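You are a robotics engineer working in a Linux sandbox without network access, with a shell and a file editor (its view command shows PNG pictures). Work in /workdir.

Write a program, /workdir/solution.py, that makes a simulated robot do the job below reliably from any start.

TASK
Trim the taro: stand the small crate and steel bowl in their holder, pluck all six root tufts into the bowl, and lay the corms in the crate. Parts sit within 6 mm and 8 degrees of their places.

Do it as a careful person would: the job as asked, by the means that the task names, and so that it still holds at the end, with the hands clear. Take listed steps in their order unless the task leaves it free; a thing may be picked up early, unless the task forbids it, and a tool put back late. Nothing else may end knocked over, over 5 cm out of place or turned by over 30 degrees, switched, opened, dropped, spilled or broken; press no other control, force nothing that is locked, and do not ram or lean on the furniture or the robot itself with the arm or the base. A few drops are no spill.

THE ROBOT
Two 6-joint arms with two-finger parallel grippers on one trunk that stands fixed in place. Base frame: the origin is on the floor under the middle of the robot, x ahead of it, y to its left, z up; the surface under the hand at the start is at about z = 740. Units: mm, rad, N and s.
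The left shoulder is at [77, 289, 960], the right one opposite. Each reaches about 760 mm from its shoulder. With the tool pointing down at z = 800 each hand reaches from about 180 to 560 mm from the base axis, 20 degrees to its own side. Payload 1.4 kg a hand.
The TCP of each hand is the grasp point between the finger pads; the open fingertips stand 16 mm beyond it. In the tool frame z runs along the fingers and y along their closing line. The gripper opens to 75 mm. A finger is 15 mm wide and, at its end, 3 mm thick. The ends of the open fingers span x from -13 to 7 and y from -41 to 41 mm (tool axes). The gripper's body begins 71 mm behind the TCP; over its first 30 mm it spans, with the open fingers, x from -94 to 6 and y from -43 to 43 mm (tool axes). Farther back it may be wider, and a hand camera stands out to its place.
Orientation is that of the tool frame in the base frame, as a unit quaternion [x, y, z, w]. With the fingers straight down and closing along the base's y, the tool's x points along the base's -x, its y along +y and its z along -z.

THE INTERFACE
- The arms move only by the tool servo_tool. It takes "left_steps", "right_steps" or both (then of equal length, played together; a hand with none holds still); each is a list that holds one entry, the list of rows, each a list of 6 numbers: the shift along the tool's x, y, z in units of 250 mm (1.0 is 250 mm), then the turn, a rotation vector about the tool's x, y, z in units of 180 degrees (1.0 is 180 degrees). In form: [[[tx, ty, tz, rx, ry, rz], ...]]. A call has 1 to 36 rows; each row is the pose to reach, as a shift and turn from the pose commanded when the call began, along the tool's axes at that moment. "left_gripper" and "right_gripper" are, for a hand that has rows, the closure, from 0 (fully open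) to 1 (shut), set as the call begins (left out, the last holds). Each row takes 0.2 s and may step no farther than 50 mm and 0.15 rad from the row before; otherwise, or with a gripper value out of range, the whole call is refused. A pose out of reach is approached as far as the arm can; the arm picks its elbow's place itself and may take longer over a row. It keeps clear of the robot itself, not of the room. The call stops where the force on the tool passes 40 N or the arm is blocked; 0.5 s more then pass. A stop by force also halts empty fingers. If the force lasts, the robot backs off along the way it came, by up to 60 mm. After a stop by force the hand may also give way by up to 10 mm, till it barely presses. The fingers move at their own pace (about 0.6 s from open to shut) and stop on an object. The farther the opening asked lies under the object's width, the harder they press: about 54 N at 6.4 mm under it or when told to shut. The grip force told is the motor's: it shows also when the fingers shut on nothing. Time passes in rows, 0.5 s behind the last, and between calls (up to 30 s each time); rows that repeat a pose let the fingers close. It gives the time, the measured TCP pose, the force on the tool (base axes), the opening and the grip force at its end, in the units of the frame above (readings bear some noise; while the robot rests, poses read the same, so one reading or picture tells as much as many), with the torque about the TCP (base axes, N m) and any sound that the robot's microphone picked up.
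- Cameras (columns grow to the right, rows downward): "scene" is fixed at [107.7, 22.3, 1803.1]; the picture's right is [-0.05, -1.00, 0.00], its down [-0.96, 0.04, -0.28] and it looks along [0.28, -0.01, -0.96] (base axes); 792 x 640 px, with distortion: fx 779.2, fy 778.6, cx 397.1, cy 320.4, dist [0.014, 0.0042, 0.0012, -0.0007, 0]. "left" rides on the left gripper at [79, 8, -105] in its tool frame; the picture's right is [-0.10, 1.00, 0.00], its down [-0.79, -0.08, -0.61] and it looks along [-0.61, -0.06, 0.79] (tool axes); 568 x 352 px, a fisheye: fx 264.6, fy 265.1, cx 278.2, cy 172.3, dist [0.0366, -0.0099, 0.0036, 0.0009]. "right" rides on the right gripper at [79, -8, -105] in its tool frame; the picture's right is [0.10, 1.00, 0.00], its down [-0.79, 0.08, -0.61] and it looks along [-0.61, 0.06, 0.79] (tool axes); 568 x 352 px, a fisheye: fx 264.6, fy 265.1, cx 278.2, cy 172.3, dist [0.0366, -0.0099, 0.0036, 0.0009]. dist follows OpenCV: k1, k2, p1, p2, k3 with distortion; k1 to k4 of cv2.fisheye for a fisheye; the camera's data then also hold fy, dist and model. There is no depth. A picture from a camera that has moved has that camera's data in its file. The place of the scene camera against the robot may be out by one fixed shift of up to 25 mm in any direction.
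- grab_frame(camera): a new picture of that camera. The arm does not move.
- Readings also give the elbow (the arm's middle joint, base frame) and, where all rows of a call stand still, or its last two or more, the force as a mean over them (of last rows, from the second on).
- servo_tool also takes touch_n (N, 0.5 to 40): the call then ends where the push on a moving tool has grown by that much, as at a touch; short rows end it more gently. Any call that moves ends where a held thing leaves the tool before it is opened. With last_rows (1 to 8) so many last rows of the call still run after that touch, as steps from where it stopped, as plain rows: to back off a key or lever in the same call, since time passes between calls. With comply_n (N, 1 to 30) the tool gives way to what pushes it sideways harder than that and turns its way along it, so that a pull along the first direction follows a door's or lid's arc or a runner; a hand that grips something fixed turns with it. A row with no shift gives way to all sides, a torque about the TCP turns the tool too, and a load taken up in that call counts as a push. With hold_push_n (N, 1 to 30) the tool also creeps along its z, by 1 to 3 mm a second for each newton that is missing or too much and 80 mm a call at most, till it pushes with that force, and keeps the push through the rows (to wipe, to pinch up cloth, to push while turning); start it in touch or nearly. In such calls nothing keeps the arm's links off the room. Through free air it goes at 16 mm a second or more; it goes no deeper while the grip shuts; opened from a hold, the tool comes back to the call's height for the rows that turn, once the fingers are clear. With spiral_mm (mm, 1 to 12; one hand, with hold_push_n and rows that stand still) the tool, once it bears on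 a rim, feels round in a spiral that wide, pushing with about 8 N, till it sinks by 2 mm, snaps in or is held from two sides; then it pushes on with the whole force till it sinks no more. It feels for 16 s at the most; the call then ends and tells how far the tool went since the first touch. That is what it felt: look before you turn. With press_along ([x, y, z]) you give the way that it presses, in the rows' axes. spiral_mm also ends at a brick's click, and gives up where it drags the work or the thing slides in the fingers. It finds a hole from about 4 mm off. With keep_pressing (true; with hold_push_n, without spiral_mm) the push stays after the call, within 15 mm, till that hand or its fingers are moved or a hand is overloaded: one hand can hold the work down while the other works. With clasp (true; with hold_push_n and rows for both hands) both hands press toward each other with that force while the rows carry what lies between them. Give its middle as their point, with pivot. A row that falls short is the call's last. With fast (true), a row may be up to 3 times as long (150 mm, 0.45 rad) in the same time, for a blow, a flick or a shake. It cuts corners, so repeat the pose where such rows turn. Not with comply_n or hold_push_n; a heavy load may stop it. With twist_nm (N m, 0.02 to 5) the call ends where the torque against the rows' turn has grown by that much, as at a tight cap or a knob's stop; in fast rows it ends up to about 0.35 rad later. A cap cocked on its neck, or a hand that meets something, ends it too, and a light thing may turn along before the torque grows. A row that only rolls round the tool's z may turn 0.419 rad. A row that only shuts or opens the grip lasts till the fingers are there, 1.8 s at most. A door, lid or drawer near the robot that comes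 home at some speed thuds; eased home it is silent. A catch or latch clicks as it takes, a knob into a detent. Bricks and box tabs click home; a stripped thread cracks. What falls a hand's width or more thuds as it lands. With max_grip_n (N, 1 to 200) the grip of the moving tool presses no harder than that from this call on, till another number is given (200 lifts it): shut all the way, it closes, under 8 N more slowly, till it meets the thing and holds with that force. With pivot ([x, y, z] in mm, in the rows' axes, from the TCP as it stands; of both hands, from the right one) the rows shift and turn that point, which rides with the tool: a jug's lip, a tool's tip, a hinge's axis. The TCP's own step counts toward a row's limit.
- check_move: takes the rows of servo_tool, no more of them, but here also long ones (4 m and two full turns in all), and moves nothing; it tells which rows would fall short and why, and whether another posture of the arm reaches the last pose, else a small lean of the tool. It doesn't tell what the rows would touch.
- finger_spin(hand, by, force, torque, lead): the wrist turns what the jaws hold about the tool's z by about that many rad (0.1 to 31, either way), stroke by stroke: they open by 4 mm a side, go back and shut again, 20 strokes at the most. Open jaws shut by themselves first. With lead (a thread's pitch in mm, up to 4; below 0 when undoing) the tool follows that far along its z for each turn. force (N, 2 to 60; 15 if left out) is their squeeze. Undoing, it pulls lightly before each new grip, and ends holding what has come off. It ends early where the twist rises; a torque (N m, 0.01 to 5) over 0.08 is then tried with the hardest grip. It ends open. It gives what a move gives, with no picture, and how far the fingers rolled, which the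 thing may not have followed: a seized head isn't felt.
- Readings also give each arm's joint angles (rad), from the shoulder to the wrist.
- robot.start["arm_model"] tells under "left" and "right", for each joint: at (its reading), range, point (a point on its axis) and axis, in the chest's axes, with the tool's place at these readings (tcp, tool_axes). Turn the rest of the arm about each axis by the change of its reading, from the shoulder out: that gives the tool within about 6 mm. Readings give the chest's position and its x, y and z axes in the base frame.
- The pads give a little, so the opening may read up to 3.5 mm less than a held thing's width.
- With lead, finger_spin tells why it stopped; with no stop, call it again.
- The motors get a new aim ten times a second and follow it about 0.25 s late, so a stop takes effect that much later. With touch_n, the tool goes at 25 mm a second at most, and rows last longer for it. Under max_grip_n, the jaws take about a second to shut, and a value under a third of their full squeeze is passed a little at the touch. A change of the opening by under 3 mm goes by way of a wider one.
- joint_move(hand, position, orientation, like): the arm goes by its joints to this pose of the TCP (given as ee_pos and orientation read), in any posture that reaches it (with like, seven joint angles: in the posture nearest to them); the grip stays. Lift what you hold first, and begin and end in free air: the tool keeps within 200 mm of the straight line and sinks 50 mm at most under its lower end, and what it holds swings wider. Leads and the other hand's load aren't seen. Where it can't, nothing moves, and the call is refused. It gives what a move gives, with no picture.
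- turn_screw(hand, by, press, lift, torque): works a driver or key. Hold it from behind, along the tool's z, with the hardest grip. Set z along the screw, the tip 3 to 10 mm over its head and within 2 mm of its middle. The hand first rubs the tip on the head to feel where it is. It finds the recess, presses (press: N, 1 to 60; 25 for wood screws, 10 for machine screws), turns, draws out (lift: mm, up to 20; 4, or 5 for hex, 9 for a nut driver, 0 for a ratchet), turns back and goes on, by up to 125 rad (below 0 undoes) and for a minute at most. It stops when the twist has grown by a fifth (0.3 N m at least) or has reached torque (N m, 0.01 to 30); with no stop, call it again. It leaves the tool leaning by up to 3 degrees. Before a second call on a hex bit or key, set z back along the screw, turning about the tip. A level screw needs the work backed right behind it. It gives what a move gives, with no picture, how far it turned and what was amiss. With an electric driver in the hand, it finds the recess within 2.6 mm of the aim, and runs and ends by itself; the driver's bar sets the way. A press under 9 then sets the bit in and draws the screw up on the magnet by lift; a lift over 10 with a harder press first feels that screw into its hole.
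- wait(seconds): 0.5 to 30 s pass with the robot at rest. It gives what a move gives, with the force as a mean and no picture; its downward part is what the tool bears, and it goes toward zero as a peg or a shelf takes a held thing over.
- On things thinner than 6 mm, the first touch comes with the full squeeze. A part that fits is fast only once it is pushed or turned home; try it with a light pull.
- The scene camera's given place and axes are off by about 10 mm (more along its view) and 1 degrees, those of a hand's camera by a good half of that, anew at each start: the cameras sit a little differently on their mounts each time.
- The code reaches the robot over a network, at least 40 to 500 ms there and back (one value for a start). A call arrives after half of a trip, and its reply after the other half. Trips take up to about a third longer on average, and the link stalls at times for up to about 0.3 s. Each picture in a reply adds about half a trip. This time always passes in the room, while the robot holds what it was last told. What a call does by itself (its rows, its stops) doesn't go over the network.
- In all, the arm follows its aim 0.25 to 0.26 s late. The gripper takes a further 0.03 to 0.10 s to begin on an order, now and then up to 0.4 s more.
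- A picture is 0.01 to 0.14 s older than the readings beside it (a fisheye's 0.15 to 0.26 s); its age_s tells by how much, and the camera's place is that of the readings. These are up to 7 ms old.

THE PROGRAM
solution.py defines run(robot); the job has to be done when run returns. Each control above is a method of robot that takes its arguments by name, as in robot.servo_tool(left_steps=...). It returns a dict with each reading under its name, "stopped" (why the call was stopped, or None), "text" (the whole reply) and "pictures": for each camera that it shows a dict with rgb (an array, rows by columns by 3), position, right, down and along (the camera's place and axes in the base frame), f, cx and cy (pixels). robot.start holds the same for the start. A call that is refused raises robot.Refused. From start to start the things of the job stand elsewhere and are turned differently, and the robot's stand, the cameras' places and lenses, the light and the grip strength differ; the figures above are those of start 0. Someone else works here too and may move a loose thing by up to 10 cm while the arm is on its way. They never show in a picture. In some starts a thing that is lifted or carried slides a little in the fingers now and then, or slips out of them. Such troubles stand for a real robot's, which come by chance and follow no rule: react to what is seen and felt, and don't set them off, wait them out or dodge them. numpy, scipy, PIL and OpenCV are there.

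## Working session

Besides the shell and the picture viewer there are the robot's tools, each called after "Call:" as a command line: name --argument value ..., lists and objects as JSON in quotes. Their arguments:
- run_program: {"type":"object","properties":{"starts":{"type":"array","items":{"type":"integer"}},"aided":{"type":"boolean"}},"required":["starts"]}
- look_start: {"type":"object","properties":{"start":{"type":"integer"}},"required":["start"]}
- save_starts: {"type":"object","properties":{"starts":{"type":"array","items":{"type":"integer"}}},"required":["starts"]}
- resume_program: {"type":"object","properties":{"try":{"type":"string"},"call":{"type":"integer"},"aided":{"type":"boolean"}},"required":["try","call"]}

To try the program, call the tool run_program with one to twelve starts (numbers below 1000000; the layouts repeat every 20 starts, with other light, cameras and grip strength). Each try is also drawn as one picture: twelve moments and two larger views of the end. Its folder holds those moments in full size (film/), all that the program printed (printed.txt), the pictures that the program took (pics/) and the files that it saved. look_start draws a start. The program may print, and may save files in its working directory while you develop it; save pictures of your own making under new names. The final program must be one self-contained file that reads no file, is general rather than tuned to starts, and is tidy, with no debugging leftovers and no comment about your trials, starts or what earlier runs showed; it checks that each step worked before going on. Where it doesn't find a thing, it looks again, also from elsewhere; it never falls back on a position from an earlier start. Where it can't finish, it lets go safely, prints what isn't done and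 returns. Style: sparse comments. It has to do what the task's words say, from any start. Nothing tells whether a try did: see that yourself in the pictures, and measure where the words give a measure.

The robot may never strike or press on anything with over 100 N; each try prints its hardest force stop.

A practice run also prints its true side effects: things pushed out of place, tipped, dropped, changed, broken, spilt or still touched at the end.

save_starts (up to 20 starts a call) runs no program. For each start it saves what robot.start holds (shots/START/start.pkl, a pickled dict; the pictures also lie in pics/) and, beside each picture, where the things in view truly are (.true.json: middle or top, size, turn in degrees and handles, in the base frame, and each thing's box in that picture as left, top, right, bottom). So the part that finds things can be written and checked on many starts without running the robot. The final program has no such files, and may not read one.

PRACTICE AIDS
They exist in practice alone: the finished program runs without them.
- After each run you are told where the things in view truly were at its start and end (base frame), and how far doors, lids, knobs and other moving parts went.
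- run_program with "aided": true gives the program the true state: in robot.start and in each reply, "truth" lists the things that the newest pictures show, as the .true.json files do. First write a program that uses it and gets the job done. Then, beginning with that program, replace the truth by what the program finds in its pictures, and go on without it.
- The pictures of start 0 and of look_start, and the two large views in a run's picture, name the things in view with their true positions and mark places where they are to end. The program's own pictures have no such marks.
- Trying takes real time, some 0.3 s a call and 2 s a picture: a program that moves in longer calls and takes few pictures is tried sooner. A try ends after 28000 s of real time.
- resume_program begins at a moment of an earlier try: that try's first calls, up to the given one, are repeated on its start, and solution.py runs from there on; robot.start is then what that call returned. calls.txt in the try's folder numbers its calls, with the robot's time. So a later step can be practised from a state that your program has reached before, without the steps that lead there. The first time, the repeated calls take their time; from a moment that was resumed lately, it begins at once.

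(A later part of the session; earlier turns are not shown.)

```bash
cd /workdir && cat src/6_job.py
```

```text
# ---------------------------------------------------------------- grips

def tool_turns(hand, p):
    """A spread of tool poses at a point."""
    swing, tilt, roll = combos(np.linspace(-1.2, 1.2, 5), np.linspace(-0.3, 1.05, 10), np.linspace(-2, 2, 15))
    return pointing(p, bearing(hand, p) + swing, tilt, roll)


def tuft_grips(thing):
    """Grips on a loose tuft, or on a corm's tuft along its root and across the corm's short axis."""
    at = apply(thing.T, thing.tuft) if isinstance(thing, Corm) else thing.at
    G = tool_turns("right", at) @ shift(3, 0, -9.5 if isinstance(thing, Corm) else -6)
    if isinstance(thing, Tuft):
        return G, 2 * lean(G) ** 2
    out, closing = unit(at - thing.at), G[:, :3, 1]
    fingers = apply(inv(thing.T) @ G, finger_points(24, (16, 3, -13)).reshape(-1, 3))
    free = Corm(thing.T).distance(fingers.reshape(-1, 3)).reshape(len(G), -1).min(1) + 1
    cost = 2 * (1 + G[:, :3, 2] @ out) + 8 * (closing @ out) ** 2 + (closing @ thing.T[:3, 0]) ** 2 + 3 * closing[:, 2] ** 2
    return G, np.where(free > 0, cost + 2 * np.exp(-np.abs(free) / 2), np.inf)


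def corm_grips(hand, corm, up):
    """Grips across a corm's short axis, best with the vertical as `up` in the tool's frame."""
    G = tool_turns(hand, corm.at)
    closing = G[:, :3, 1]
    askew = np.abs(closing @ corm.T[:3, 0])
    G = shift(0, 0, 2 + 16 * np.abs(closing[:, 2])) @ G @ shift(3, 0, -1)
    return G, np.where(askew < 0.5, 10 * askew ** 2 + 3 * norm(G[:, 2, :3] - up) ** 2 + 6 * closing[:, 2] ** 2, np.inf)


def wall_grips(thing):
    """Grips on the wall of the crate or the bowl, in its own frame."""
    tilts = np.linspace(-1.2, 1.2, 13)
    if isinstance(thing, Bowl):
        around, tilt, flip = combos(np.linspace(0, 2 * np.pi, 24, endpoint=False), tilts, [0, np.pi])
        rim = rz(around) @ shift(BOWL_RIM - 1.5, 0, BOWL_HEIGHT) @ ry(np.arctan2(BOWL_RIM - BOWL_FOOT, BOWL_HEIGHT))
        return rim @ pointing([0, 0, -11], np.pi / 2, tilt, flip), tilt ** 2
    side, along, tilt, flip = combos(np.arange(4), np.linspace(-1, 1, 7), tilts, [0, np.pi])
    out, along = (CRATE[side % 2] - CRATE_WALL) / 2, along * (CRATE[1 - side % 2] / 2 - 28)
    G = rz(side * np.pi / 2) @ pointing(np.c_[out, along, np.full(len(out), CRATE[2] - 14)], np.pi / 2, tilt, flip)
    return G, tilt ** 2 + (along / 55) ** 2 + out / 60


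def way_in(thing, grip):
    """The foot's corner under the grip, and the poses by which it goes in first and is drawn to the rim for the rest to follow."""
    if isinstance(thing, Crate):
        side = np.copysign([1, 1, 0], grip)
        corner = side * CRATE / 2
    else:
        side = unit(grip * [1, 1, 0])
        corner = side * BOWL_FOOT
    tipped = shift(corner) @ twist(np.r_[0, 0, 0, 0.06 * np.cross(UP, side)]) @ shift(-corner)
    way = [shift(out * side + z * UP) @ tipped for out, z in ((-7, RIM_HEIGHT + 8), (-7, 3), (6, 2))]
    return corner, np.array(way + [shift(4 * side - UP)])


def cost_of_reach(hand, p):
    return np.maximum(norm((p - shoulder(hand))[..., :2]) - 470, 0) / 60


class Handling(Motion):
    """Takes things and puts them down, looking before each grip."""

    def refit(self, thing, views):
        """Updates a thing's pose from close views; raises a Setback if the last doesn't show it there."""
        for seen in [views[-1:]] + [views] * (len(views) > 1):
            if isinstance(thing, Tuft):
                at, share = fit_tuft(seen, thing.at)
                T = shift(at)
            elif isinstance(thing, Corm):
                T, share = fit_corm(seen, thing.T)
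            else:
                T, share = fit_vessel(seen, thing, thing.T, free=thing.at[2] > TABLE_Z + 2.5)
            note('  refit',thing.name,len(seen),'share %.2f'%share,T[:3,3]-thing.at) #dev
            if share < 0.35 or norm(T[:3, 3] - thing.at) > 25:
                raise Setback(f"the {thing.name} is not where it was")
        thing.T = T
        if isinstance(thing, Corm) and not thing.bare:
            score = find_tuft(views, thing)
            note('  tuft score %.2f'%score) #dev
        check(self, thing, views[-1]) #dev

    def rate_grips(self, hand, thing, G, cost, gap, later=()):
        tool = gripper_spheres(hand, gap)
        stages = [(G, tool), (G @ shift(0, 0, -45), tool), (shift(0, 0, 20) @ G, tool)] + [(T, tool) for T in later]
        skip = [thing] if isinstance(thing, (Corm, Tuft)) else []
        return self.plan.rate(hand, stages, cost, skip)

    def take(self, hand, thing, choose, gap, widths, anchor):
        """Grips a thing at the pose that `choose` gives and lifts it; `anchor` gives the point that the grip follows."""
        self.park(OTHER[hand])
        first = self.look(hand, apply(thing.T, thing.spheres[:, :3]), 170 + thing.reach * 0.8, apply(choose(), [79, 0, -150]))
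        self.refit(thing, [first])
        G = choose()
        before, turned = anchor(), heading(thing.T)
        self.go(hand, G @ shift(0, 0, -45), gap, 15, rest=2)
        self.refit(thing, [first, self.snap(hand)])
        G = shift(anchor()) @ rz(wrap(heading(thing.T) - turned) * isinstance(thing, Crate)) @ shift(-before) @ G
        if norm(untwist(inv(self.tool(hand)) @ G)[:2]) > 5:
            self.slide({hand: G @ shift(0, 0, -38)})
        self.slide({hand: G})
        if self.settle(hand, G) > 5:
            raise Setback(f"something keeps the fingers from the {thing.name}")
        T = self.tool(hand)
        self.shut(hand, thing, inv(T) @ thing.T, widths)
        self.plan.things.remove(thing)
        self.slide({hand: shift(0, 0, 20) @ T})

    def shut(self, hand, thing, hold, widths):
        self.heard = ""
        gap = self.grip(hand, 0)
        note('  shut',hand,thing.name,gap) #dev
        if not widths[0] < gap < widths[1]:
            self.grip(hand, widths[1] + 12)
            raise Setback(f"the grip on the {thing.name} failed")
        self.arm[hand].carry(thing, hold)

    def release(self, hand, back=35):
        """Opens a little and draws the hand back; the load stays where it is."""
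        arm = self.arm[hand]
        thing, T = arm.load, self.tool(hand)
        thing.T = self.held(hand)
        arm.carry(None)
        self.grip(hand, arm.gap + (9 if isinstance(thing, Corm) else 20))
        self.slide({hand: T @ shift(0, 0, -back)}, rest=2)
        return thing

    def free_spots(self, radius, spacing):
        """Points of the table with that much room around them, and the room beyond it."""
        x, y = combos(np.arange(-200, 250, spacing), np.arange(-560, 561, spacing))
        P = apply(self.cal.holder(), np.c_[x, y, np.zeros(len(x))])
        around = np.vstack([circle(r, 8, 12) for r in np.linspace(radius - 20, 0, 4)])
        room = self.plan.distance(P[:, None] + around).min(1) - 20
        good = (room > 0) & (P[:, 0] > 195 + radius) & (x > radius - 240)
        return P[good], room[good]

    def corm_places(self, hand, P, cost):
        """Tool poses that lay the held corm, or else a ball of its size, with its middle at one of the points P, and their costs."""
        arm, turns = self.arm[hand], tool_turns(hand, P.mean(0))
        turns[:, :3, 3] = 0
        turns = turns[np.abs(turns[:, 2, 1]) < 0.5]
        awkward = 2 * turns[:, 2, 1] ** 2 + 0.5 * lean(turns) ** 2
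        hold, gap, load = shift(-3, 0, 2), 2 * CORM_SHORT, balls(np.zeros(3), CORM_SHORT + 3)
        if arm.load:
            hold, gap, load = arm.hold, arm.gap, arm.load.spheres
            lying = (turns @ hold)[:, :3, :3]
            awkward += 8 * lying[:, 2, 0] ** 2 + 1.5 * self.crate.holds(P[0]) * (lying[:, :, 0] @ self.crate.T[:3, 0]) ** 2
            if arm.load.tuft is not None:
                awkward += 10 * (1 - unit(lying @ arm.load.tuft)[:, 2])
        i, j = combos(np.arange(len(P)), np.arange(len(turns)))
        G = shift(P[i] - (turns @ hold)[j, :3, 3]) @ turns[j]
        reached = ik(hand, G, self.plan.offset[hand])[1] > 0
        reached[0] = True
        G, cost = G[reached], (cost[i] + awkward[j])[reached]
        opened, loaded = gripper_spheres(hand, gap + 9), np.vstack([gripper_spheres(hand, gap), moved(hold, load)])
        stages = [(G, opened), (shift(0, 0, 7) @ G, loaded), (shift(0, 0, 30) @ G, loaded), (G @ shift(0, 0, -35), opened)]
        return G, self.plan.rate(hand, stages, cost)

    def lay(self, hand, P, cost):
        """Lays the held corm at one of the points P."""
        arm = self.arm[hand] #dev
        G, cost = self.corm_places(hand, P, cost)
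        G = G[cheapest(cost, "lay the corm at")]
        note('  lay',hand,'cost %.1f'%cost.min(),apply(inv(self.cal.holder()),(G@arm.hold)[:3,3]),'lean %.0f'%np.degrees(lean(G))) #dev
        self.park(OTHER[hand])
        self.go(hand, shift(0, 0, 30) @ G, margin=15)
        self.settle(hand, shift(0, 0, 30) @ G, 3.0)
        self.slide({hand: G}, 10)
        corm = self.release(hand)
        self.plan.things.append(corm)
        return corm

    def lay_aside(self, hand, later=None):
        """Lays the held corm on a free spot of the table, best one that both hands or else the hand `later` reach."""
        P, room = self.free_spots(45, 22)
        cost = cost_of_reach(hand, P) + np.minimum(cost_of_reach(OTHER[hand], P), 3) + 3 * np.exp(-room / 12)
        cost += norm(P - self.tool(hand)[:3, 3]) / 300 + (3 * cost_of_reach(later, P) if later else 0)
        best = np.argsort(cost)[:30]
        corm = self.lay(hand, P[best] + UP * (CORM_SHORT - 1), cost[best])
        corm.T = shift(*corm.at[:2], TABLE_Z + CORM_SHORT - 2) @ rz(heading(corm.T))
        corm.tuft = None if corm.tuft is None else UP * TUFT_OUT
        self.refit(corm, [self.snap(hand)])

    def take_corm(self, hand, corm, up=-UP):
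        def choose():
            G, cost = corm_grips(hand, corm, up)
            return G[cheapest(self.rate_grips(hand, corm, G, cost, 68), "grip the corm at")]

        self.take(hand, corm, choose, 68, Corm.widths, lambda: corm.at)

    def corm_grip_cost(self, hand, corm):
        return self.rate_grips(hand, corm, *corm_grips(hand, corm, -UP), 68).min()

    def set_down(self, hand, T, way=()):
        """Takes the held crate or bowl through the poses of a way onto the pose T, and lets go."""
        arm = self.arm[hand]
        for stop in way or [T]:
            self.slide({hand: stop @ inv(arm.hold)}, 7)
            note('  way',untwist(inv(T)@stop)[:3],untwist(inv(T)@self.held(hand))*[1,1,1,57,57,57]) #dev
        arm.weight = 0.0
        self.slide({hand: shift(0, 0, -3) @ T @ inv(arm.hold)}, 7)
        note('  down',untwist(inv(T)@self.held(hand))*[1,1,1,57,57,57]) #dev
        thing = self.release(hand, 45)
        thing.T = T
        self.plan.things.append(thing)

    def let_go(self, hand):
        """Lowers the load straight down and opens."""
        spheres = moved(self.held(hand), self.arm[hand].load.spheres)
        room = np.minimum(self.plan.distance(spheres[:, :3]), spheres[:, 2] - TABLE_Z) - spheres[:, 3]
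        self.slide({hand: shift(0, 0, -max(room.min(), 0)) @ self.tool(hand)}, 8)
        if room.min() < 5:
            self.plan.things.append(self.release(hand))

    def stand_aside(self, hand):
        """Stands the held crate or bowl on a free spot of the table within easy reach."""
        arm = self.arm[hand]
        P, room = self.free_spots(arm.load.reach - 20, 30)
        cost = cost_of_reach(hand, P) + 2 * np.exp(-room / 15) + norm(P - self.held(hand)[:3, 3]) / 150
        i, yaw = combos(np.argsort(cost)[:40], np.linspace(0, 2 * np.pi, 24, endpoint=False))
        T = shift(P[i]) @ rz(yaw)
        G = T @ inv(arm.hold)
        stages = [(shift(0, 0, 20) @ G, arm.spheres()), (G, gripper_spheres(hand, 30)), (G @ shift(0, 0, -45), gripper_spheres(hand, 30))]
        best = cheapest(self.plan.rate(hand, stages, cost[i]), f"stand the {arm.load.name} at")
        self.go(hand, stages[0][0][best])
        self.set_down(hand, T[best])


# ---------------------------------------------------------------- the job

class Job(Handling):
    def __init__(self, robot):
        super().__init__(robot)
        self.crate = self.bowl = self.card = None
        self.seated, self.tufts_in_bowl = set(), 0

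    def seat_of(self, thing):
        return self.cal.holder() @ shift(thing.place)

    @property
    def corms(self):
        return self.plan.of_kind(Corm)

    def survey(self, views):
        """Finds all things anew, looking from more places while some are missing."""
        extra = [("left", [430, 400]), ("right", [430, -400]), ("left", [330, 60]), ("right", [330, -60]),
                 ("left", [680, 380]), ("right", [680, -380])]
        if Crate in self.seated:
            views = views + [self.look_into(self.crate, hand) for hand in SIDE]
        if Bowl in self.seated:
            views = views + [self.look_into(self.bowl, "right")]
            self.tufts_in_bowl = count_tufts(views[-1], self.bowl)
        while True:
            try:
                self.note_things(Survey(views, self.cal.holder()))
                if len(self.corms) >= CORM_COUNT or not extra:
                    return
            except Setback:
                if not extra:
                    raise
            for hand, (x, y) in extra[:2]:
                views = views + [self.look(hand, np.array([x, y, TABLE_Z]), 300)]
                self.park(hand)
            extra = extra[2:]

    def note_things(self, survey):
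        self.card = self.card or survey.card()
        survey.leave_out(self.card)
        self.crate, self.bowl = self.vessel(survey, Crate, self.crate), self.vessel(survey, Bowl, self.bowl)
        found = survey.produce(self.crate, self.bowl)
        for corm in (thing for thing in found if isinstance(thing, Corm)):
            for old in self.corms:
                if old.tuft is None and norm(old.at - corm.at) < 15:
                    corm.tuft, corm.bare = None, old.bare
            corm.bare |= corm.tuft is None and self.tufts_in_bowl == CORM_COUNT
        self.plan.things[2:] = [self.card, self.crate, self.bowl] + found
        note('survey',[(t.name,t.at.round().tolist(),getattr(t,'tuft',None) is not None,getattr(t,'bare',0)) for t in self.plan.things[3:]]) #dev

    def vessel(self, survey, kind, last):
        thing = survey.vessel(kind, last)
        if kind in self.seated and (thing is None or norm((thing.T - self.seat_of(kind))[:2, 3]) < 12):
            return kind(self.seat_of(kind))
        if thing is None:
            raise Setback(f"the {kind.name} is not in sight")
        self.seated.discard(kind)
        return thing

    def look_into(self, thing, hand=None):
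        hand = hand or min(SIDE, key=lambda hand: norm(thing.at - shoulder(hand)))
        self.park(OTHER[hand])
        view = self.look(hand, apply(thing.T, thing.inside), 130 + thing.reach * 0.8, steepness=12)
        self.cal.locate(view, learn=False)
        return view

    def seat(self, thing):
        """Stands the crate or the bowl in its place of the holder, with the other hand's camera watching."""
< truncated lines 299-318 >
...e, 36, thing.widths, lambda: apply(thing.T, 40 * UP))
        if goal is None:
            self.stand_aside(hand)
            return
        corner, way = way_in(thing, inv(arm.hold)[:3, 3])
        hover, *way = goal @ way
        self.go(hand, hover @ inv(arm.hold))
        for attempt in range(3):
            self.settle(hand, hover @ inv(arm.hold), 3.0, arm.hold @ shift(corner), 90)
            outline = apply(goal, thing.spheres[:, :3])
            views = [self.snap(watcher) if attempt else self.look(watcher, outline, 280, steepness=1), self.snap(hand)]
            for view in views:
                self.cal.locate(view)
            T, share = fit_vessel(views, thing, self.held(hand), free=True)
            note('  hover share %.2f'%share,'change',untwist(inv(self.held(hand))@T)*[1,1,1,57,57,57],'off',untwist(inv(hover)@T)*[1,1,1,57,57,57]) #dev
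            thing.T = T; check(self, thing, views[-1]) #dev
            if share < 0.3:
                raise Setback(f"the {thing.name} has shifted in the fingers")
            arm.hold = inv(self.tool(hand)) @ T
            if norm(apply(T, corner) - apply(hover, corner)) + 80 * norm(untwist(inv(hover) @ T)[3:]) < 8:
                break
        self.set_down(hand, goal, way)
        views = [self.snap(watcher), self.look(hand, outline, 270)]
        self.park(watcher)
        if not self.is_seated(thing, views):
            raise Setback(f"the {thing.name} does not sit in its place")

    def is_seated(self, thing, views):
        for view in views:
            self.cal.locate(view)
        thing.T, share = fit_vessel(views, thing, thing.T, free=True)
        miss = untwist(inv(self.seat_of(thing)) @ thing.T)
        askew = abs(wrap(heading(thing.T) - heading(self.cal.holder()), np.pi)) * isinstance(thing, Crate)
        note('  seated? share %.2f'%share,miss[:3],'lean %.1f askew %.1f'%(np.degrees(lean(thing.T)),np.degrees(askew))) #dev
        check(self, thing, views[-1]) #dev
        if share > 0.3 and norm(miss[:2]) < 5 and miss[2] < 3.5 and lean(thing.T) < 0.04 and askew < 0.08:
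            self.seated.add(type(thing))
        return type(thing) in self.seated

    def take_tuft(self, thing):
        """Lifts a loose tuft, or a corm by its tuft."""
        def anchor():
            if isinstance(thing, Corm) and thing.tuft is None:
                raise Setback("the corm's tuft is out of sight")
            return apply(thing.T, thing.tuft) if isinstance(thing, Corm) else thing.at

        def choose():
            anchor()
            G, cost = tuft_grips(thing)
            return G[cheapest(self.rate_grips("right", thing, G, cost, 48), "grip the tuft at")]

        self.take("right", thing, choose, 48, Tuft.widths, anchor)

    def meeting(self):
        """A pose for the right hand with its corm, and the left hand's grip in the corm's frame."""
        right = self.arm["right"]
        out = unit(right.load.tuft)
        across = unit(np.cross(out, [1.0, 0, 0]))
        roll, pitch, flip = combos([-0.5, -0.25, 0, 0.25, 0.5], [-0.6, -0.3, 0, 0.3, 0.6], [0, np.pi])
        grips = pose(np.zeros(3), np.column_stack([np.cross(across, out), across, out])) @ rx(roll) @ ry(pitch) @ rz(flip) @ shift(3, 0, 0)
        opened, closed = gripper_spheres("left", OPEN), gripper_spheres("right", right.gap)
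        free = np.array([(cdist(apply(G, opened[:, :3]), closed[:, :3]) - opened[:, 3:] - closed[:, 3]).min() for G in right.hold @ grips])
        awkward = np.where(free > 10, 3 * roll ** 2 + 3 * pitch ** 2, np.inf)
        x, y, z, azimuth, tilt, spin = combos([280, 340, 400, 460], [-80, 0, 80], [30, 60, 95, 135], np.linspace(0.4, 1.9, 4),
                                              np.linspace(0.4, 1.5, 4), np.linspace(-2, 2, 9))
        T = pointing(np.c_[x, y, z + TABLE_Z + 75], azimuth, tilt, spin)
        below = (T @ right.hold)[:, :3, 3]
        cost = z / 60 + sum(1.5 * (norm((below - thing.at)[:, :2]) < thing.reach) for thing in (self.crate, self.bowl))
        reach = np.max([ik("left", T @ right.hold @ G, self.plan.offset["left"])[1] for G in grips[np.isfinite(awkward)]] + [0 * x], 0)
        cost = self.plan.rate("right", [(T, right.spheres() + [0, 0, 0, 5]), (T @ shift(0, 0, -45), closed)],
                              np.where(reach > 0.08, cost, np.inf), enough=200)
        i, j = combos(np.argsort(cost)[:300], np.arange(len(grips)))
        G = T[i] @ right.hold @ grips[j]
        cost = self.plan.rate("left", [(G, opened + [0, 0, 0, 8]), (G @ shift(0, 0, -55), opened + [0, 0, 0, 8])], cost[i] + awkward[j], enough=10)
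        best = cheapest(cost, "bring the hands together at")
        note('  meet cost %.1f'%cost[best],T[i[best],:3,3],azimuth[i[best]],tilt[i[best]],spin[i[best]],roll[j[best]],pitch[j[best]],ik('left',G[best])[0]) #dev
        return T[i[best]], grips[j[best]]

    def check_root(self):
        """Raises a Setback if the tuft in the right hand was heard to leave its corm."""
        right = self.arm["right"]
        if self.heard.rfind("pop") > self.heard.rfind("snap"):
            right.carry(Tuft(np.eye(4)), right.hold @ shift(right.load.tuft))
            raise Setback("the tuft came off before the corm was held")

    def pluck(self, corm):
        """The right hand lifts a corm by its tuft, the left takes the corm, and they draw apart."""
        left, right = self.arm["left"], self.arm["right"]
        self.take_tuft(corm)
        self.check_root()
        T, grip = self.meeting()
        self.go("right", T)
        self.go("left", self.held("right") @ grip @ shift(0, 0, -55), OPEN, 15, rest=2)
        self.check_root()
        T, share = fit_corm([self.snap("left", mask_other=False)], self.held("right"), held=True)
        note('  held share %.2f'%share,untwist(inv(self.held('right'))@T)) #dev
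        corm.T = T; check(self, corm, VIEWS[-1]) #dev
        if share < 0.25:
            raise Setback("the corm does not hang where it should")
        G = T @ grip
        self.slide({"left": G})
        if self.settle("left", G, 2.5) > 6:
            raise Setback("something keeps the fingers from the corm")
        self.shut("left", Corm(T), inv(self.tool("left")) @ T, Corm.widths)
        start, apart = {hand: self.tool(hand) for hand in SIDE}, (self.held("right") - self.held("left"))[:3, 3]
        out = T[:3, :3] @ unit(corm.tuft)
        for pull in (50, 80):
            self.slide({"right": shift(0.6 * pull * out) @ start["right"], "left": shift(-0.4 * pull * out) @ start["left"]}, 5)
            parted = norm((self.held("right") - self.held("left"))[:3, 3] - apart)
            note('  parted %.0f'%parted) #dev
            if parted > 25:
                break
        else:
            raise Setback("the tuft does not come off")
        left.load.bare = True
        right.carry(Tuft(T), right.hold @ shift(corm.tuft))
        self.drop_tuft()
        self.lay_aside("left")
        self.check_bowl()

    def drop_tuft(self):
        """Lets the held tuft go, low in the bowl."""
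        arm = self.arm["right"]
        spot = circle(22, count=CORM_COUNT)[self.tufts_in_bowl % CORM_COUNT]
        P = apply(self.seat_of(self.bowl), np.array([[*(spot[:2] * share), z] for share in (1, 0.5, 0) for z in (42, 55, 70)]))
        turns = tool_turns("right", self.bowl.at)
        turns[:, :3, 3] = 0
        i, j = combos(np.arange(len(P)), np.arange(len(turns)))
        G = shift(P[i] - (turns @ arm.hold)[j, :3, 3]) @ turns[j]
        cost = (i % 3) + (i // 3) * 0.5 + lean(G) ** 2 + 4 * G[:, 2, 1] ** 2 + 0.3 * norm(ik("right", G)[0] - self.joints("right"))
        opened = gripper_spheres("right", 46) + [0, 0, 0, 4]
        cost = self.plan.rate("right", [(G, opened), (shift(0, 0, 40) @ G, opened), (G @ shift(0, 0, -35), opened)], cost)
        G = G[cheapest(cost, "reach the bowl at")]
        self.go("right", shift(0, 0, 40) @ G)
        self.slide({"right": G})
        self.release("right")
        note('  tuft dropped',self.tufts_in_bowl+1,'cost %.1f'%cost.min()) #dev

    def check_bowl(self):
        """Raises a Setback unless the bowl holds a tuft more than before."""
        before, self.tufts_in_bowl = self.tufts_in_bowl, count_tufts(self.look_into(self.bowl, "right"), self.bowl)
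        note('  in bowl',self.tufts_in_bowl,'after',before) #dev
        if self.tufts_in_bowl <= before:
            raise Setback("the tuft is not seen in the bowl")

    def trim(self, corm):
        """Takes the next step toward this corm's being bare."""
        if corm.tuft is None:
            hand = min(SIDE, key=lambda hand: cost_of_reach(hand, corm.at))
            self.park(OTHER[hand])
            first = self.look(hand, corm.at, 200)
            self.refit(corm, [first, self.look(hand, corm.at, 200, first.eye)])
            corm.bare = corm.tuft is None
        elif np.isfinite(self.rate_grips("right", corm, *tuft_grips(corm), 48)).any():
            self.pluck(corm)
        else:
            hand = min(SIDE, key=lambda hand: self.corm_grip_cost(hand, corm))
            self.take_corm(hand, corm)
            self.lay_aside(hand, "right")

    def crate_spots(self):
        """Points in the crate for the next corm and their costs: the empty cells first, the far row before the near."""
        x, y, z = combos(np.linspace(-45, 45, 7), np.linspace(-77, 77, 15), [0, 7, 14, 24, 40])
        P = apply(self.crate.T, np.c_[x, y, z + CRATE_FLOOR + CORM_SHORT - 1])
        cells = apply(self.cal.holder() @ shift(FRAME_AT), np.c_[CELLS, np.zeros(len(CELLS))])[:, :2]
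        order = 1.5 * (CELLS[:, 0] < 0)
        for corm in self.corms:
            if self.crate.holds(corm.at):
                order[np.argmin(norm(cells - corm.at[:2]) + 20 * order)] += 8
        cost = (cdist(P[:, :2], cells) / 4 + order).min(1) + z / 4
        cost += 10 * (self.plan.distance(P + np.outer(7 - z, UP)) < CORM_SHORT + 1)
        free = np.flatnonzero(self.plan.distance(P + 7 * UP) >= CORM_SHORT + 1)
        best = free[np.argsort(cost[free])[:220]]
        return P[best], cost[best]

    def crate_next(self, corms):
        """Lays one of the corms in the crate, or brings one within reach of the hand that can."""
        P, spot_cost = self.crate_spots()
        grip = {(hand, corm): self.corm_grip_cost(hand, corm) for hand in SIDE for corm in corms}
        place, up = {}, {}
        for hand in SIDE:
            G, cost = self.corm_places(hand, P, spot_cost)
            place[hand], up[hand] = cost.min(), G[cost.argmin(), 2, :3]
        cheapest(list(place.values()), "lay a corm in the crate")
        hand, corm = min(grip, key=lambda k: grip[k] + min(place[k[0]], 50) - 0.5 * min(grip[OTHER[k[0]], k[1]], 10))
        note('crate next',hand,corm.at,'grip %.1f'%grip[hand,corm],place) #dev
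        if place[hand] > place[OTHER[hand]] + 8:
            self.take_corm(hand, corm)
            self.lay_aside(hand, OTHER[hand])
            return
        self.take_corm(hand, corm, up[hand])
        self.lay(hand, P, spot_cost)
        view = self.look_into(self.crate, hand)
        survey = Survey([view], self.cal.holder())
        survey.allowed &= self.crate.holds(survey.cells)
        expected = [corm for corm in self.corms if self.crate.holds(corm.at)]
        seen = [thing for thing in survey.produce(self.crate, self.bowl) if isinstance(thing, Corm)]
        note('  in crate',len(seen),'of',len(expected)) #dev
        if len(seen) == len(expected):
            self.plan.things = [thing for thing in self.plan.things if thing not in expected] + seen
            for corm in seen:
                corm.bare, corm.tuft = True, None
                check(self, corm, view) #dev

    def next_step(self):
        """Does the next thing that is left; False once there is none."""
        for thing in (self.crate, self.bowl):
            if type(thing) not in self.seated:
                note('SEAT',thing.name) #dev
                self.seat(thing)
                return True
        loose, untrimmed = self.plan.of_kind(Tuft), [corm for corm in self.corms if not corm.bare]
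        outside = [corm for corm in self.corms if not self.crate.holds(corm.at)]
        note('STEP',len(loose),len(untrimmed),len(outside)) #dev
        if loose and self.tufts_in_bowl < CORM_COUNT:
            self.take_tuft(loose[0])
            self.drop_tuft()
            self.check_bowl()
        elif untrimmed:
            self.trim(min(untrimmed, key=lambda corm: abs(corm.at[1]) + 100 * self.plan.whim * self.plan.random.random()))
        elif outside:
            self.crate_next(outside)
        else:
            return False
        return True

    def clear_hands(self):
        """Puts down what the hands hold and parks them."""
        left, right = self.arm["left"], self.arm["right"]
        if isinstance(left.load, Corm) and isinstance(right.load, Corm):
            self.release("left", 55)
        for hand, arm in self.arm.items():
            if not arm.load and self.calibrated and self.tool(hand)[2, 3] < 950:
                self.slide({hand: self.tool(hand) @ shift(0, 0, -30)})
        for arm in sorted((right, left), key=lambda arm: arm.load is not None):
            if isinstance(arm.load, Tuft):
                self.drop_tuft()
            elif isinstance(arm.load, Corm):
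                self.lay_aside(arm.hand)
            elif arm.load:
                self.stand_aside(arm.hand)
            self.park(arm.hand)

    def left_to_do(self):
        inside = sum(bool(self.crate.holds(corm.at)) for corm in self.corms)
        return ([f"the {kind.name} is not in the holder" for kind in (Crate, Bowl) if kind not in self.seated]
                + [f"{self.tufts_in_bowl} tufts are seen in the bowl"] * (self.tufts_in_bowl < CORM_COUNT)
                + [f"{inside} corms are seen in the crate"] * (inside < CORM_COUNT))

    def work(self):
        """Works till a fresh look at the table shows nothing left to do."""
        fresh = surveyed = False
        for _ in range(70):
            try:
                if not surveyed:
                    self.clear_hands()
                    self.survey(self.sweep() if self.calibrated else self.calibrate())
                    fresh = surveyed = True
                if self.next_step():
                    fresh, self.plan.whim = False, 0.0
                elif fresh:
                    return
                else:
                    surveyed = False
            except Setback as setback:
                print("Setback:", setback)
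                note('SETBACK',setback) #dev
                surveyed = False
                self.plan.whim += 0.7

    def finish(self):
        for _ in range(3):
            with suppress(Setback):
                return self.clear_hands()
        for hand, arm in list(self.arm.items()) * 6:
            with suppress(Setback):
                self.let_go(hand) if arm.load else self.park(hand)


def run(robot):
    job = Job(robot)
    job.work()
    job.finish()
    print("; ".join(job.left_to_do()) or "Done.")
```

```bash
cd /workdir && sed -n 294,322p src/6_job.py; cat src/4_find.py
```

```text
        self.cal.locate(view, learn=False)
        return view

    def seat(self, thing):
        """Stands the crate or the bowl in its place of the holder, with the other hand's camera watching."""
        hand, seat = thing.hand, self.seat_of(thing)
        arm, watcher = self.arm[hand], OTHER[hand]
        seats = seat @ rz(np.linspace(0, 2 * np.pi, 2 if isinstance(thing, Crate) else 24, endpoint=False))
        grips, awkward = wall_grips(thing)
        goal = None

        def choose():
            nonlocal goal
            near = np.argsort(np.where(ik(hand, thing.T @ grips, self.plan.offset[hand])[1] > 0, awkward, np.inf))[:300]
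            i, j = combos(near, np.arange(len(seats)))
            G, H = thing.T @ grips[i], seats[j] @ grips[i]
            far = 0.2 * norm(ik(hand, G)[0] - ik(hand, H)[0])
            cost = self.rate_grips(hand, thing, G, awkward[i] + far, 36, [H, shift(0, 0, 30) @ H, H @ shift(0, 0, -45)])
            goal = seats[j[cost.argmin()]] if np.isfinite(cost).any() else None
            if goal is None:
                cost = self.rate_grips(hand, thing, G, awkward[i], 36)
            note('  wall grip',thing.name,'cost %.1f'%cost.min(),goal is not None,'lean %.0f'%np.degrees(lean(G[cost.argmin()]))) #dev
            return G[cheapest(cost, f"grip the {thing.name} at")]

        self.take(hand, thing, choose, 36, thing.widths, lambda: apply(thing.T, 40 * UP))
        if goal is None:
            self.stand_aside(hand)
            return
        corner, way = way_in(thing, inv(arm.hold)[:3, 3])


# ---------------------------------------------------------------- finding things

def dark_on_light(view, side):
    inner, outer = np.maximum(side(view.blue, -2), side(view.blue, -4)), np.minimum(side(view.blue, 2), side(view.blue, 4))
    return view.blue, 10, (inner < 75) & (outer - inner > 25) & (side(view.clear, -3) * side(view.clear, 3) > 0.99)


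def brown_on_any(view, side):
    inner, outer = side(view.blueness, -3), side(view.blueness, 3)
    fits = (inner < -0.03) & (outer - inner > 0.08) & (outer > -0.17)
    return view.blueness, 0.04, fits & (side(view.clear, -2) * side(view.clear, 2) > 0.99)


def lip_on_any(view, side):
    """The bowl's rim, which is lighter or greyer than what lies outside it."""
    fits = (np.abs(side(view.blueness, -3)) < 0.15) & (side(view.grey, -2) > 45)
    return view.lip, 8, fits & (side(view.clear, -3) * side(view.clear, 3) > 0.99)


def crate_outline(_, T):
    return box_outline(CRATE, inv(T)[:3, 3])


def bowl_outline(*_):
    outward = circle(1.0, count=90)
    return np.array([circle(BOWL_RIM, BOWL_HEIGHT, 90), np.cross(UP, outward), outward])


def corm_outline(_, T):
    axes = np.array([CORM_LONG, CORM_SHORT, CORM_SHORT])
    eye = inv(T)[:3, 3] / axes
    a = unit(np.cross(eye, [0.3, 0.5, 0.1]))
    ring = circle(np.sqrt(1 - 1 / (eye @ eye)), count=40) @ [a, np.cross(unit(eye), a), np.zeros(3)]
    return np.array([(ring + eye / (eye @ eye)) * axes, unit(np.cross(eye, ring) * axes), unit(ring * axes)])


def fit_pose(views, T, *how):
    x, share, _ = fit_outline(views, lambda v, x: inv(v.T) @ T @ twist(x), *how)
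    return T @ twist(x), share


def fit_vessel(views, thing, T, free=False):
    """Pose of the crate or the bowl near T, on level ground or else free, and the share of its outline found."""
    outline, kind = (crate_outline, dark_on_light) if isinstance(thing, Crate) else (bowl_outline, lip_on_any)
    turn = 0.1 if isinstance(thing, Crate) else 1e-4
    cov = spread([10, 10, 6], [0.06, 0.06, turn], 0.3) if free else spread([15, 15, 1], [0.004, 0.004, turn], 0.3)
    return fit_pose(views, T, outline, kind, cov, (14, 8, 5, 3, 3))


def fit_corm(views, T, held=False):
    """Pose of a corm near T, on level ground or else held, and the share of its outline found."""
    def fit(start, cov):
        return fit_pose(views, start, corm_outline, brown_on_any, cov, (7, 5, 4, 4), lambda view: 2 * view.scale(T[:3, 3]))

    if held:
        aside = 8 * np.array([[0, 0], [1, 0], [-1, 0], [0, 1], [0, -1]]) @ views[0].T[:3, :2].T
        fits = [fit(start, spread(6, [1e-3, 0.3, 0.3], 0.7)) for start in shift(aside) @ T]
    else:
        turns = rz(heading(T) + np.array([0, 1.05, -1.05]))
        fits = [fit(start, spread([15, 15, 1.5], [1e-3, 0.05, 0.7], 0.7)) for start in shift(T[:3, 3]) @ turns]
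    return max(fits, key=lambda found: found[1])


def root_score(views, P, corm_at=None):
    """How much balls at the points P look like a tuft, leaving out views in which the corm hides them."""
    total, weight = 0.0, 0.1
    for view in views:
        scale, uv = view.scale(P.mean(0)), view.project(P)
        rows, columns = np.indices((41, 41)) - 20
        disc = np.clip((TUFT_RADIUS * scale - np.hypot(rows, columns) * 2) / 3 + 0.5, 0, 1).astype(np.float32)
        roots, clear = (cv2.filter2D(cv2.resize(image, None, fx=0.5, fy=0.5, interpolation=cv2.INTER_AREA), -1, disc / disc.sum())
                        for image in (view.roots * view.clear, view.clear))
        w = sample(view.clear, uv) * scale ** 2
        if corm_at is not None:
            w = w * np.clip(2 * (unit(P - corm_at) @ unit(view.eye - corm_at)) + 1.3, 0, 1)
        total, weight = total + w * sample(roots, uv / 2 - 0.25), weight + w * sample(clear, uv / 2 - 0.25)
    return total / weight


def fit_tuft(views, guess, corm_at=None):
    """Place of a tuft near a guess, on a corm or else on level ground, and its score."""
    P = guess + np.column_stack(combos(*[np.arange(-10, 10.1)] * 3))
    score = root_score(views, P, corm_at)
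    if corm_at is None:
        liked = score - 0.003 * (P[:, 2] - guess[2]) ** 2
    else:
        liked = score - 0.0005 * (norm(P - corm_at) - TUFT_OUT - 1) ** 2
    return np.average(P, 0, np.exp((liked - liked.max()) / 0.01)), score[liked.argmax()]


def find_tuft(views, corm):
    """Sets where the corm's tuft is, or None."""
    around, up = combos(np.arange(0, 2 * np.pi, 0.15), np.arange(-0.35, 1.57, 0.12))
    P = corm.at + TUFT_OUT * np.c_[np.cos(up) * np.cos(around), np.cos(up) * np.sin(around), np.sin(up)]
    at, score = fit_tuft(views, P[np.argmax(root_score(views, P, corm.at) + 0.08 * np.sin(up))], corm.at)
    corm.tuft = apply(inv(corm.T), at) if score > 0.45 else None
    return score


def count_tufts(view, bowl):
    """The fewest tufts that cover the roots that a steep view shows in the bowl."""
    x, y = combos(*[np.arange(-60, 60.1, 1.5)] * 2)
    P = np.c_[x, y, np.full(len(x), TUFT_RADIUS + 2)][np.hypot(x, y) < BOWL_FOOT + 10]
    roots = P[sample(blur(view.roots, 1.5), view.project(apply(bowl.T, P))) > 0.4].astype(np.float32)
    count, uncovered = 0, len(roots)
    while uncovered > 70 and count < CORM_COUNT:
        count += 1
        centres = cv2.kmeans(roots, count, None, (cv2.TERM_CRITERIA_MAX_ITER, 30, 0), 8, cv2.KMEANS_PP_CENTERS)[2]
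        uncovered = (cdist(roots, centres).min(1) > TUFT_RADIUS + 4.5).sum()
    return count


def best_views(views, p, radius, count=4):
    rated = [(view.shows(p, radius) ** 2 * view.scale(p) * unit(view.eye - p)[2], view) for view in views]
    return [view for worth, view in sorted(rated, key=lambda r: -r[0])[:count] if worth > 0.05]


def disc(radius, z=0.0):
    return np.vstack([circle(r, z, int(r) + 4) for r in np.arange(radius, 0, -6.0)])


class Survey(Plan):
    """Finds the things on the table in a set of views."""

    def __init__(self, views, holder):
        super().__init__(views)
        self.holder = holder
        self.cells = np.dstack([self.x, self.y, np.full_like(self.x, TABLE_Z)])
        self.on_holder = apply(inv(holder), self.cells)
        self.allowed = box_distance(self.on_holder, *TABLE_TOP) < 1

    def card(self):
        terms = []
        for z in (14, 40):
            light = self.layer(TABLE_Z + z, lambda v: 1.0 * (is_steel(v) & (v.grey > 90)) - is_table(v))
            x, half = z * np.tan(CARD_LEAN), CARD_WIDTH / 2
            terms += [(light, np.linspace([x, -half + 8, 0], [x, half - 8, 0], 40)),
                      (-light / 2, np.array([[x, s * (half + d), 0] for s in (-1, 1) for d in (8, 14, 20)]))]
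        terms.append((self.layer(TABLE_Z, is_table), np.linspace([-9, -half, 0], [-9, half, 0], 40)))
        behind = (self.on_holder[..., 0] > PLATE[0] / 2 - 10) & self.allowed
        score, T = self.best(terms, heading(self.holder) + np.radians(np.arange(-24, 25, 2)), behind)
        return Card(T @ shift(-5, 0, 0), CARD_WIDTH + 20) if score > 0.45 else Card(self.holder @ shift(100, 0, 0), 600)

    def leave_out(self, card):
        self.allowed &= box_distance(apply(inv(card.T), self.cells), [300, 0, 0], [300, card.width / 2, 9]) > 0

    def crate(self):
        low, high = (self.layer(TABLE_Z + z, lambda v: signed(v.blue < 70)) for z in (0, CRATE[2]))
        terms = [(high, rectangle(CRATE, -5)), (high, rectangle(CRATE, -25)), (low, rectangle(CRATE, -8)),
                 (-high, rectangle(CRATE, 14)), (-low, rectangle(CRATE, 14))]
        return self.best(terms, np.radians(np.arange(0, 180, 5)), self.allowed)

    def bowl(self):
        z = TABLE_Z + BOWL_HEIGHT
        inside = self.layer(z, lambda v: signed((v.blueness < 0.13) & (v.grey > 25)))
        edge = self.layer(z, lambda v: np.clip((cv2.dilate(v.lip, np.ones((5, 5))) - cv2.erode(v.lip, np.ones((5, 5)))) / 40, 0, 1))
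        terms = [(inside, disc(BOWL_RIM - 6)), (-inside / 2, circle(BOWL_RIM + 12)), (2 * edge, circle(BOWL_RIM)),
                 (-edge, circle(BOWL_RIM + 16)), (-edge, circle(BOWL_RIM - 14))]
        return self.best(terms, [0.0], self.allowed)

    def vessel(self, kind, last):
        """The crate or the bowl, where it was seen last or else anywhere; None if it isn't in sight."""
        def near(T, least):
            views = best_views(self.views, T[:3, 3] + 60 * UP, 90)
            T, share = fit_vessel(views, kind(T), T, free=self.ground(T[:3, 3]) > TABLE_Z) if views else (T, 0)
            note('  vessel',kind.name,'share %.2f'%share,T[:3,3]) #dev
            return kind(T) if share > least else None

        found = last and near(shift(*last.at[:2], self.ground(last.at)) @ rz(heading(last.T)), 0.45)
        if not found:
            score, T = self.crate() if kind is Crate else self.bowl()
            found = near(T, 0.3) if score > 0.3 else None
        return found

    def ground(self, p):
        return TABLE_Z + PLATE[2] * (box_distance(apply(inv(self.holder), p) * [1, 1, 0], 0.0, PLATE / 2) < 0)

    def produce(self, crate, bowl):
        """The corms, and the tufts that lie loose outside the bowl."""
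        known, found = {view: view.clear.copy() for view in self.views}, []

        def explain(p, radius):
            for view in self.views:
                u, v = view.project(p)
                cv2.circle(known[view], (int(u), int(v)), int(1.1 * radius * view.scale(p)), 0, -1)

        def peaks(z, feature, radius, least):
            allowed = self.allowed & (norm(self.cells[..., :2] - bowl.at[:2]) > BOWL_RIM)
            for _ in range(12):
                score, T = self.best([(self.layer(TABLE_Z + z, feature, known.get), disc(radius))], [0.0], allowed)
                if score < least:
                    return
                allowed &= norm(self.cells - T[:3, 3]) > radius + 8
                yield np.r_[T[:2, 3], self.ground(T[:3, 3]) + z + CRATE_FLOOR * crate.holds(T[:3, 3])]

        explain(bowl.at + 30 * UP, 45)
        for p in peaks(CORM_SHORT - 2, lambda v: v.brown, 18, 0.55):
            views = best_views(self.views, p, 35, 3)
            T, share = fit_corm(views, shift(p)) if views else (None, 0)
            if share > 0.3 and all(norm(T[:3, 3] - other.at) > 32 for other in found):
                found.append(Corm(T))
                find_tuft(views, found[-1])
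                for *centre, radius in moved(T, found[-1].spheres):
                    explain(centre, radius + 3)
        for p in peaks(TUFT_RADIUS, lambda v: v.roots, 8, 0.4):
            views = best_views(self.views, p, 15, 3)
            at, score = fit_tuft(views, p) if views else (None, 0)
            if score > 0.45:
                found.append(Tuft(shift(at)))
                explain(at, TUFT_RADIUS + 6)
        return found
```

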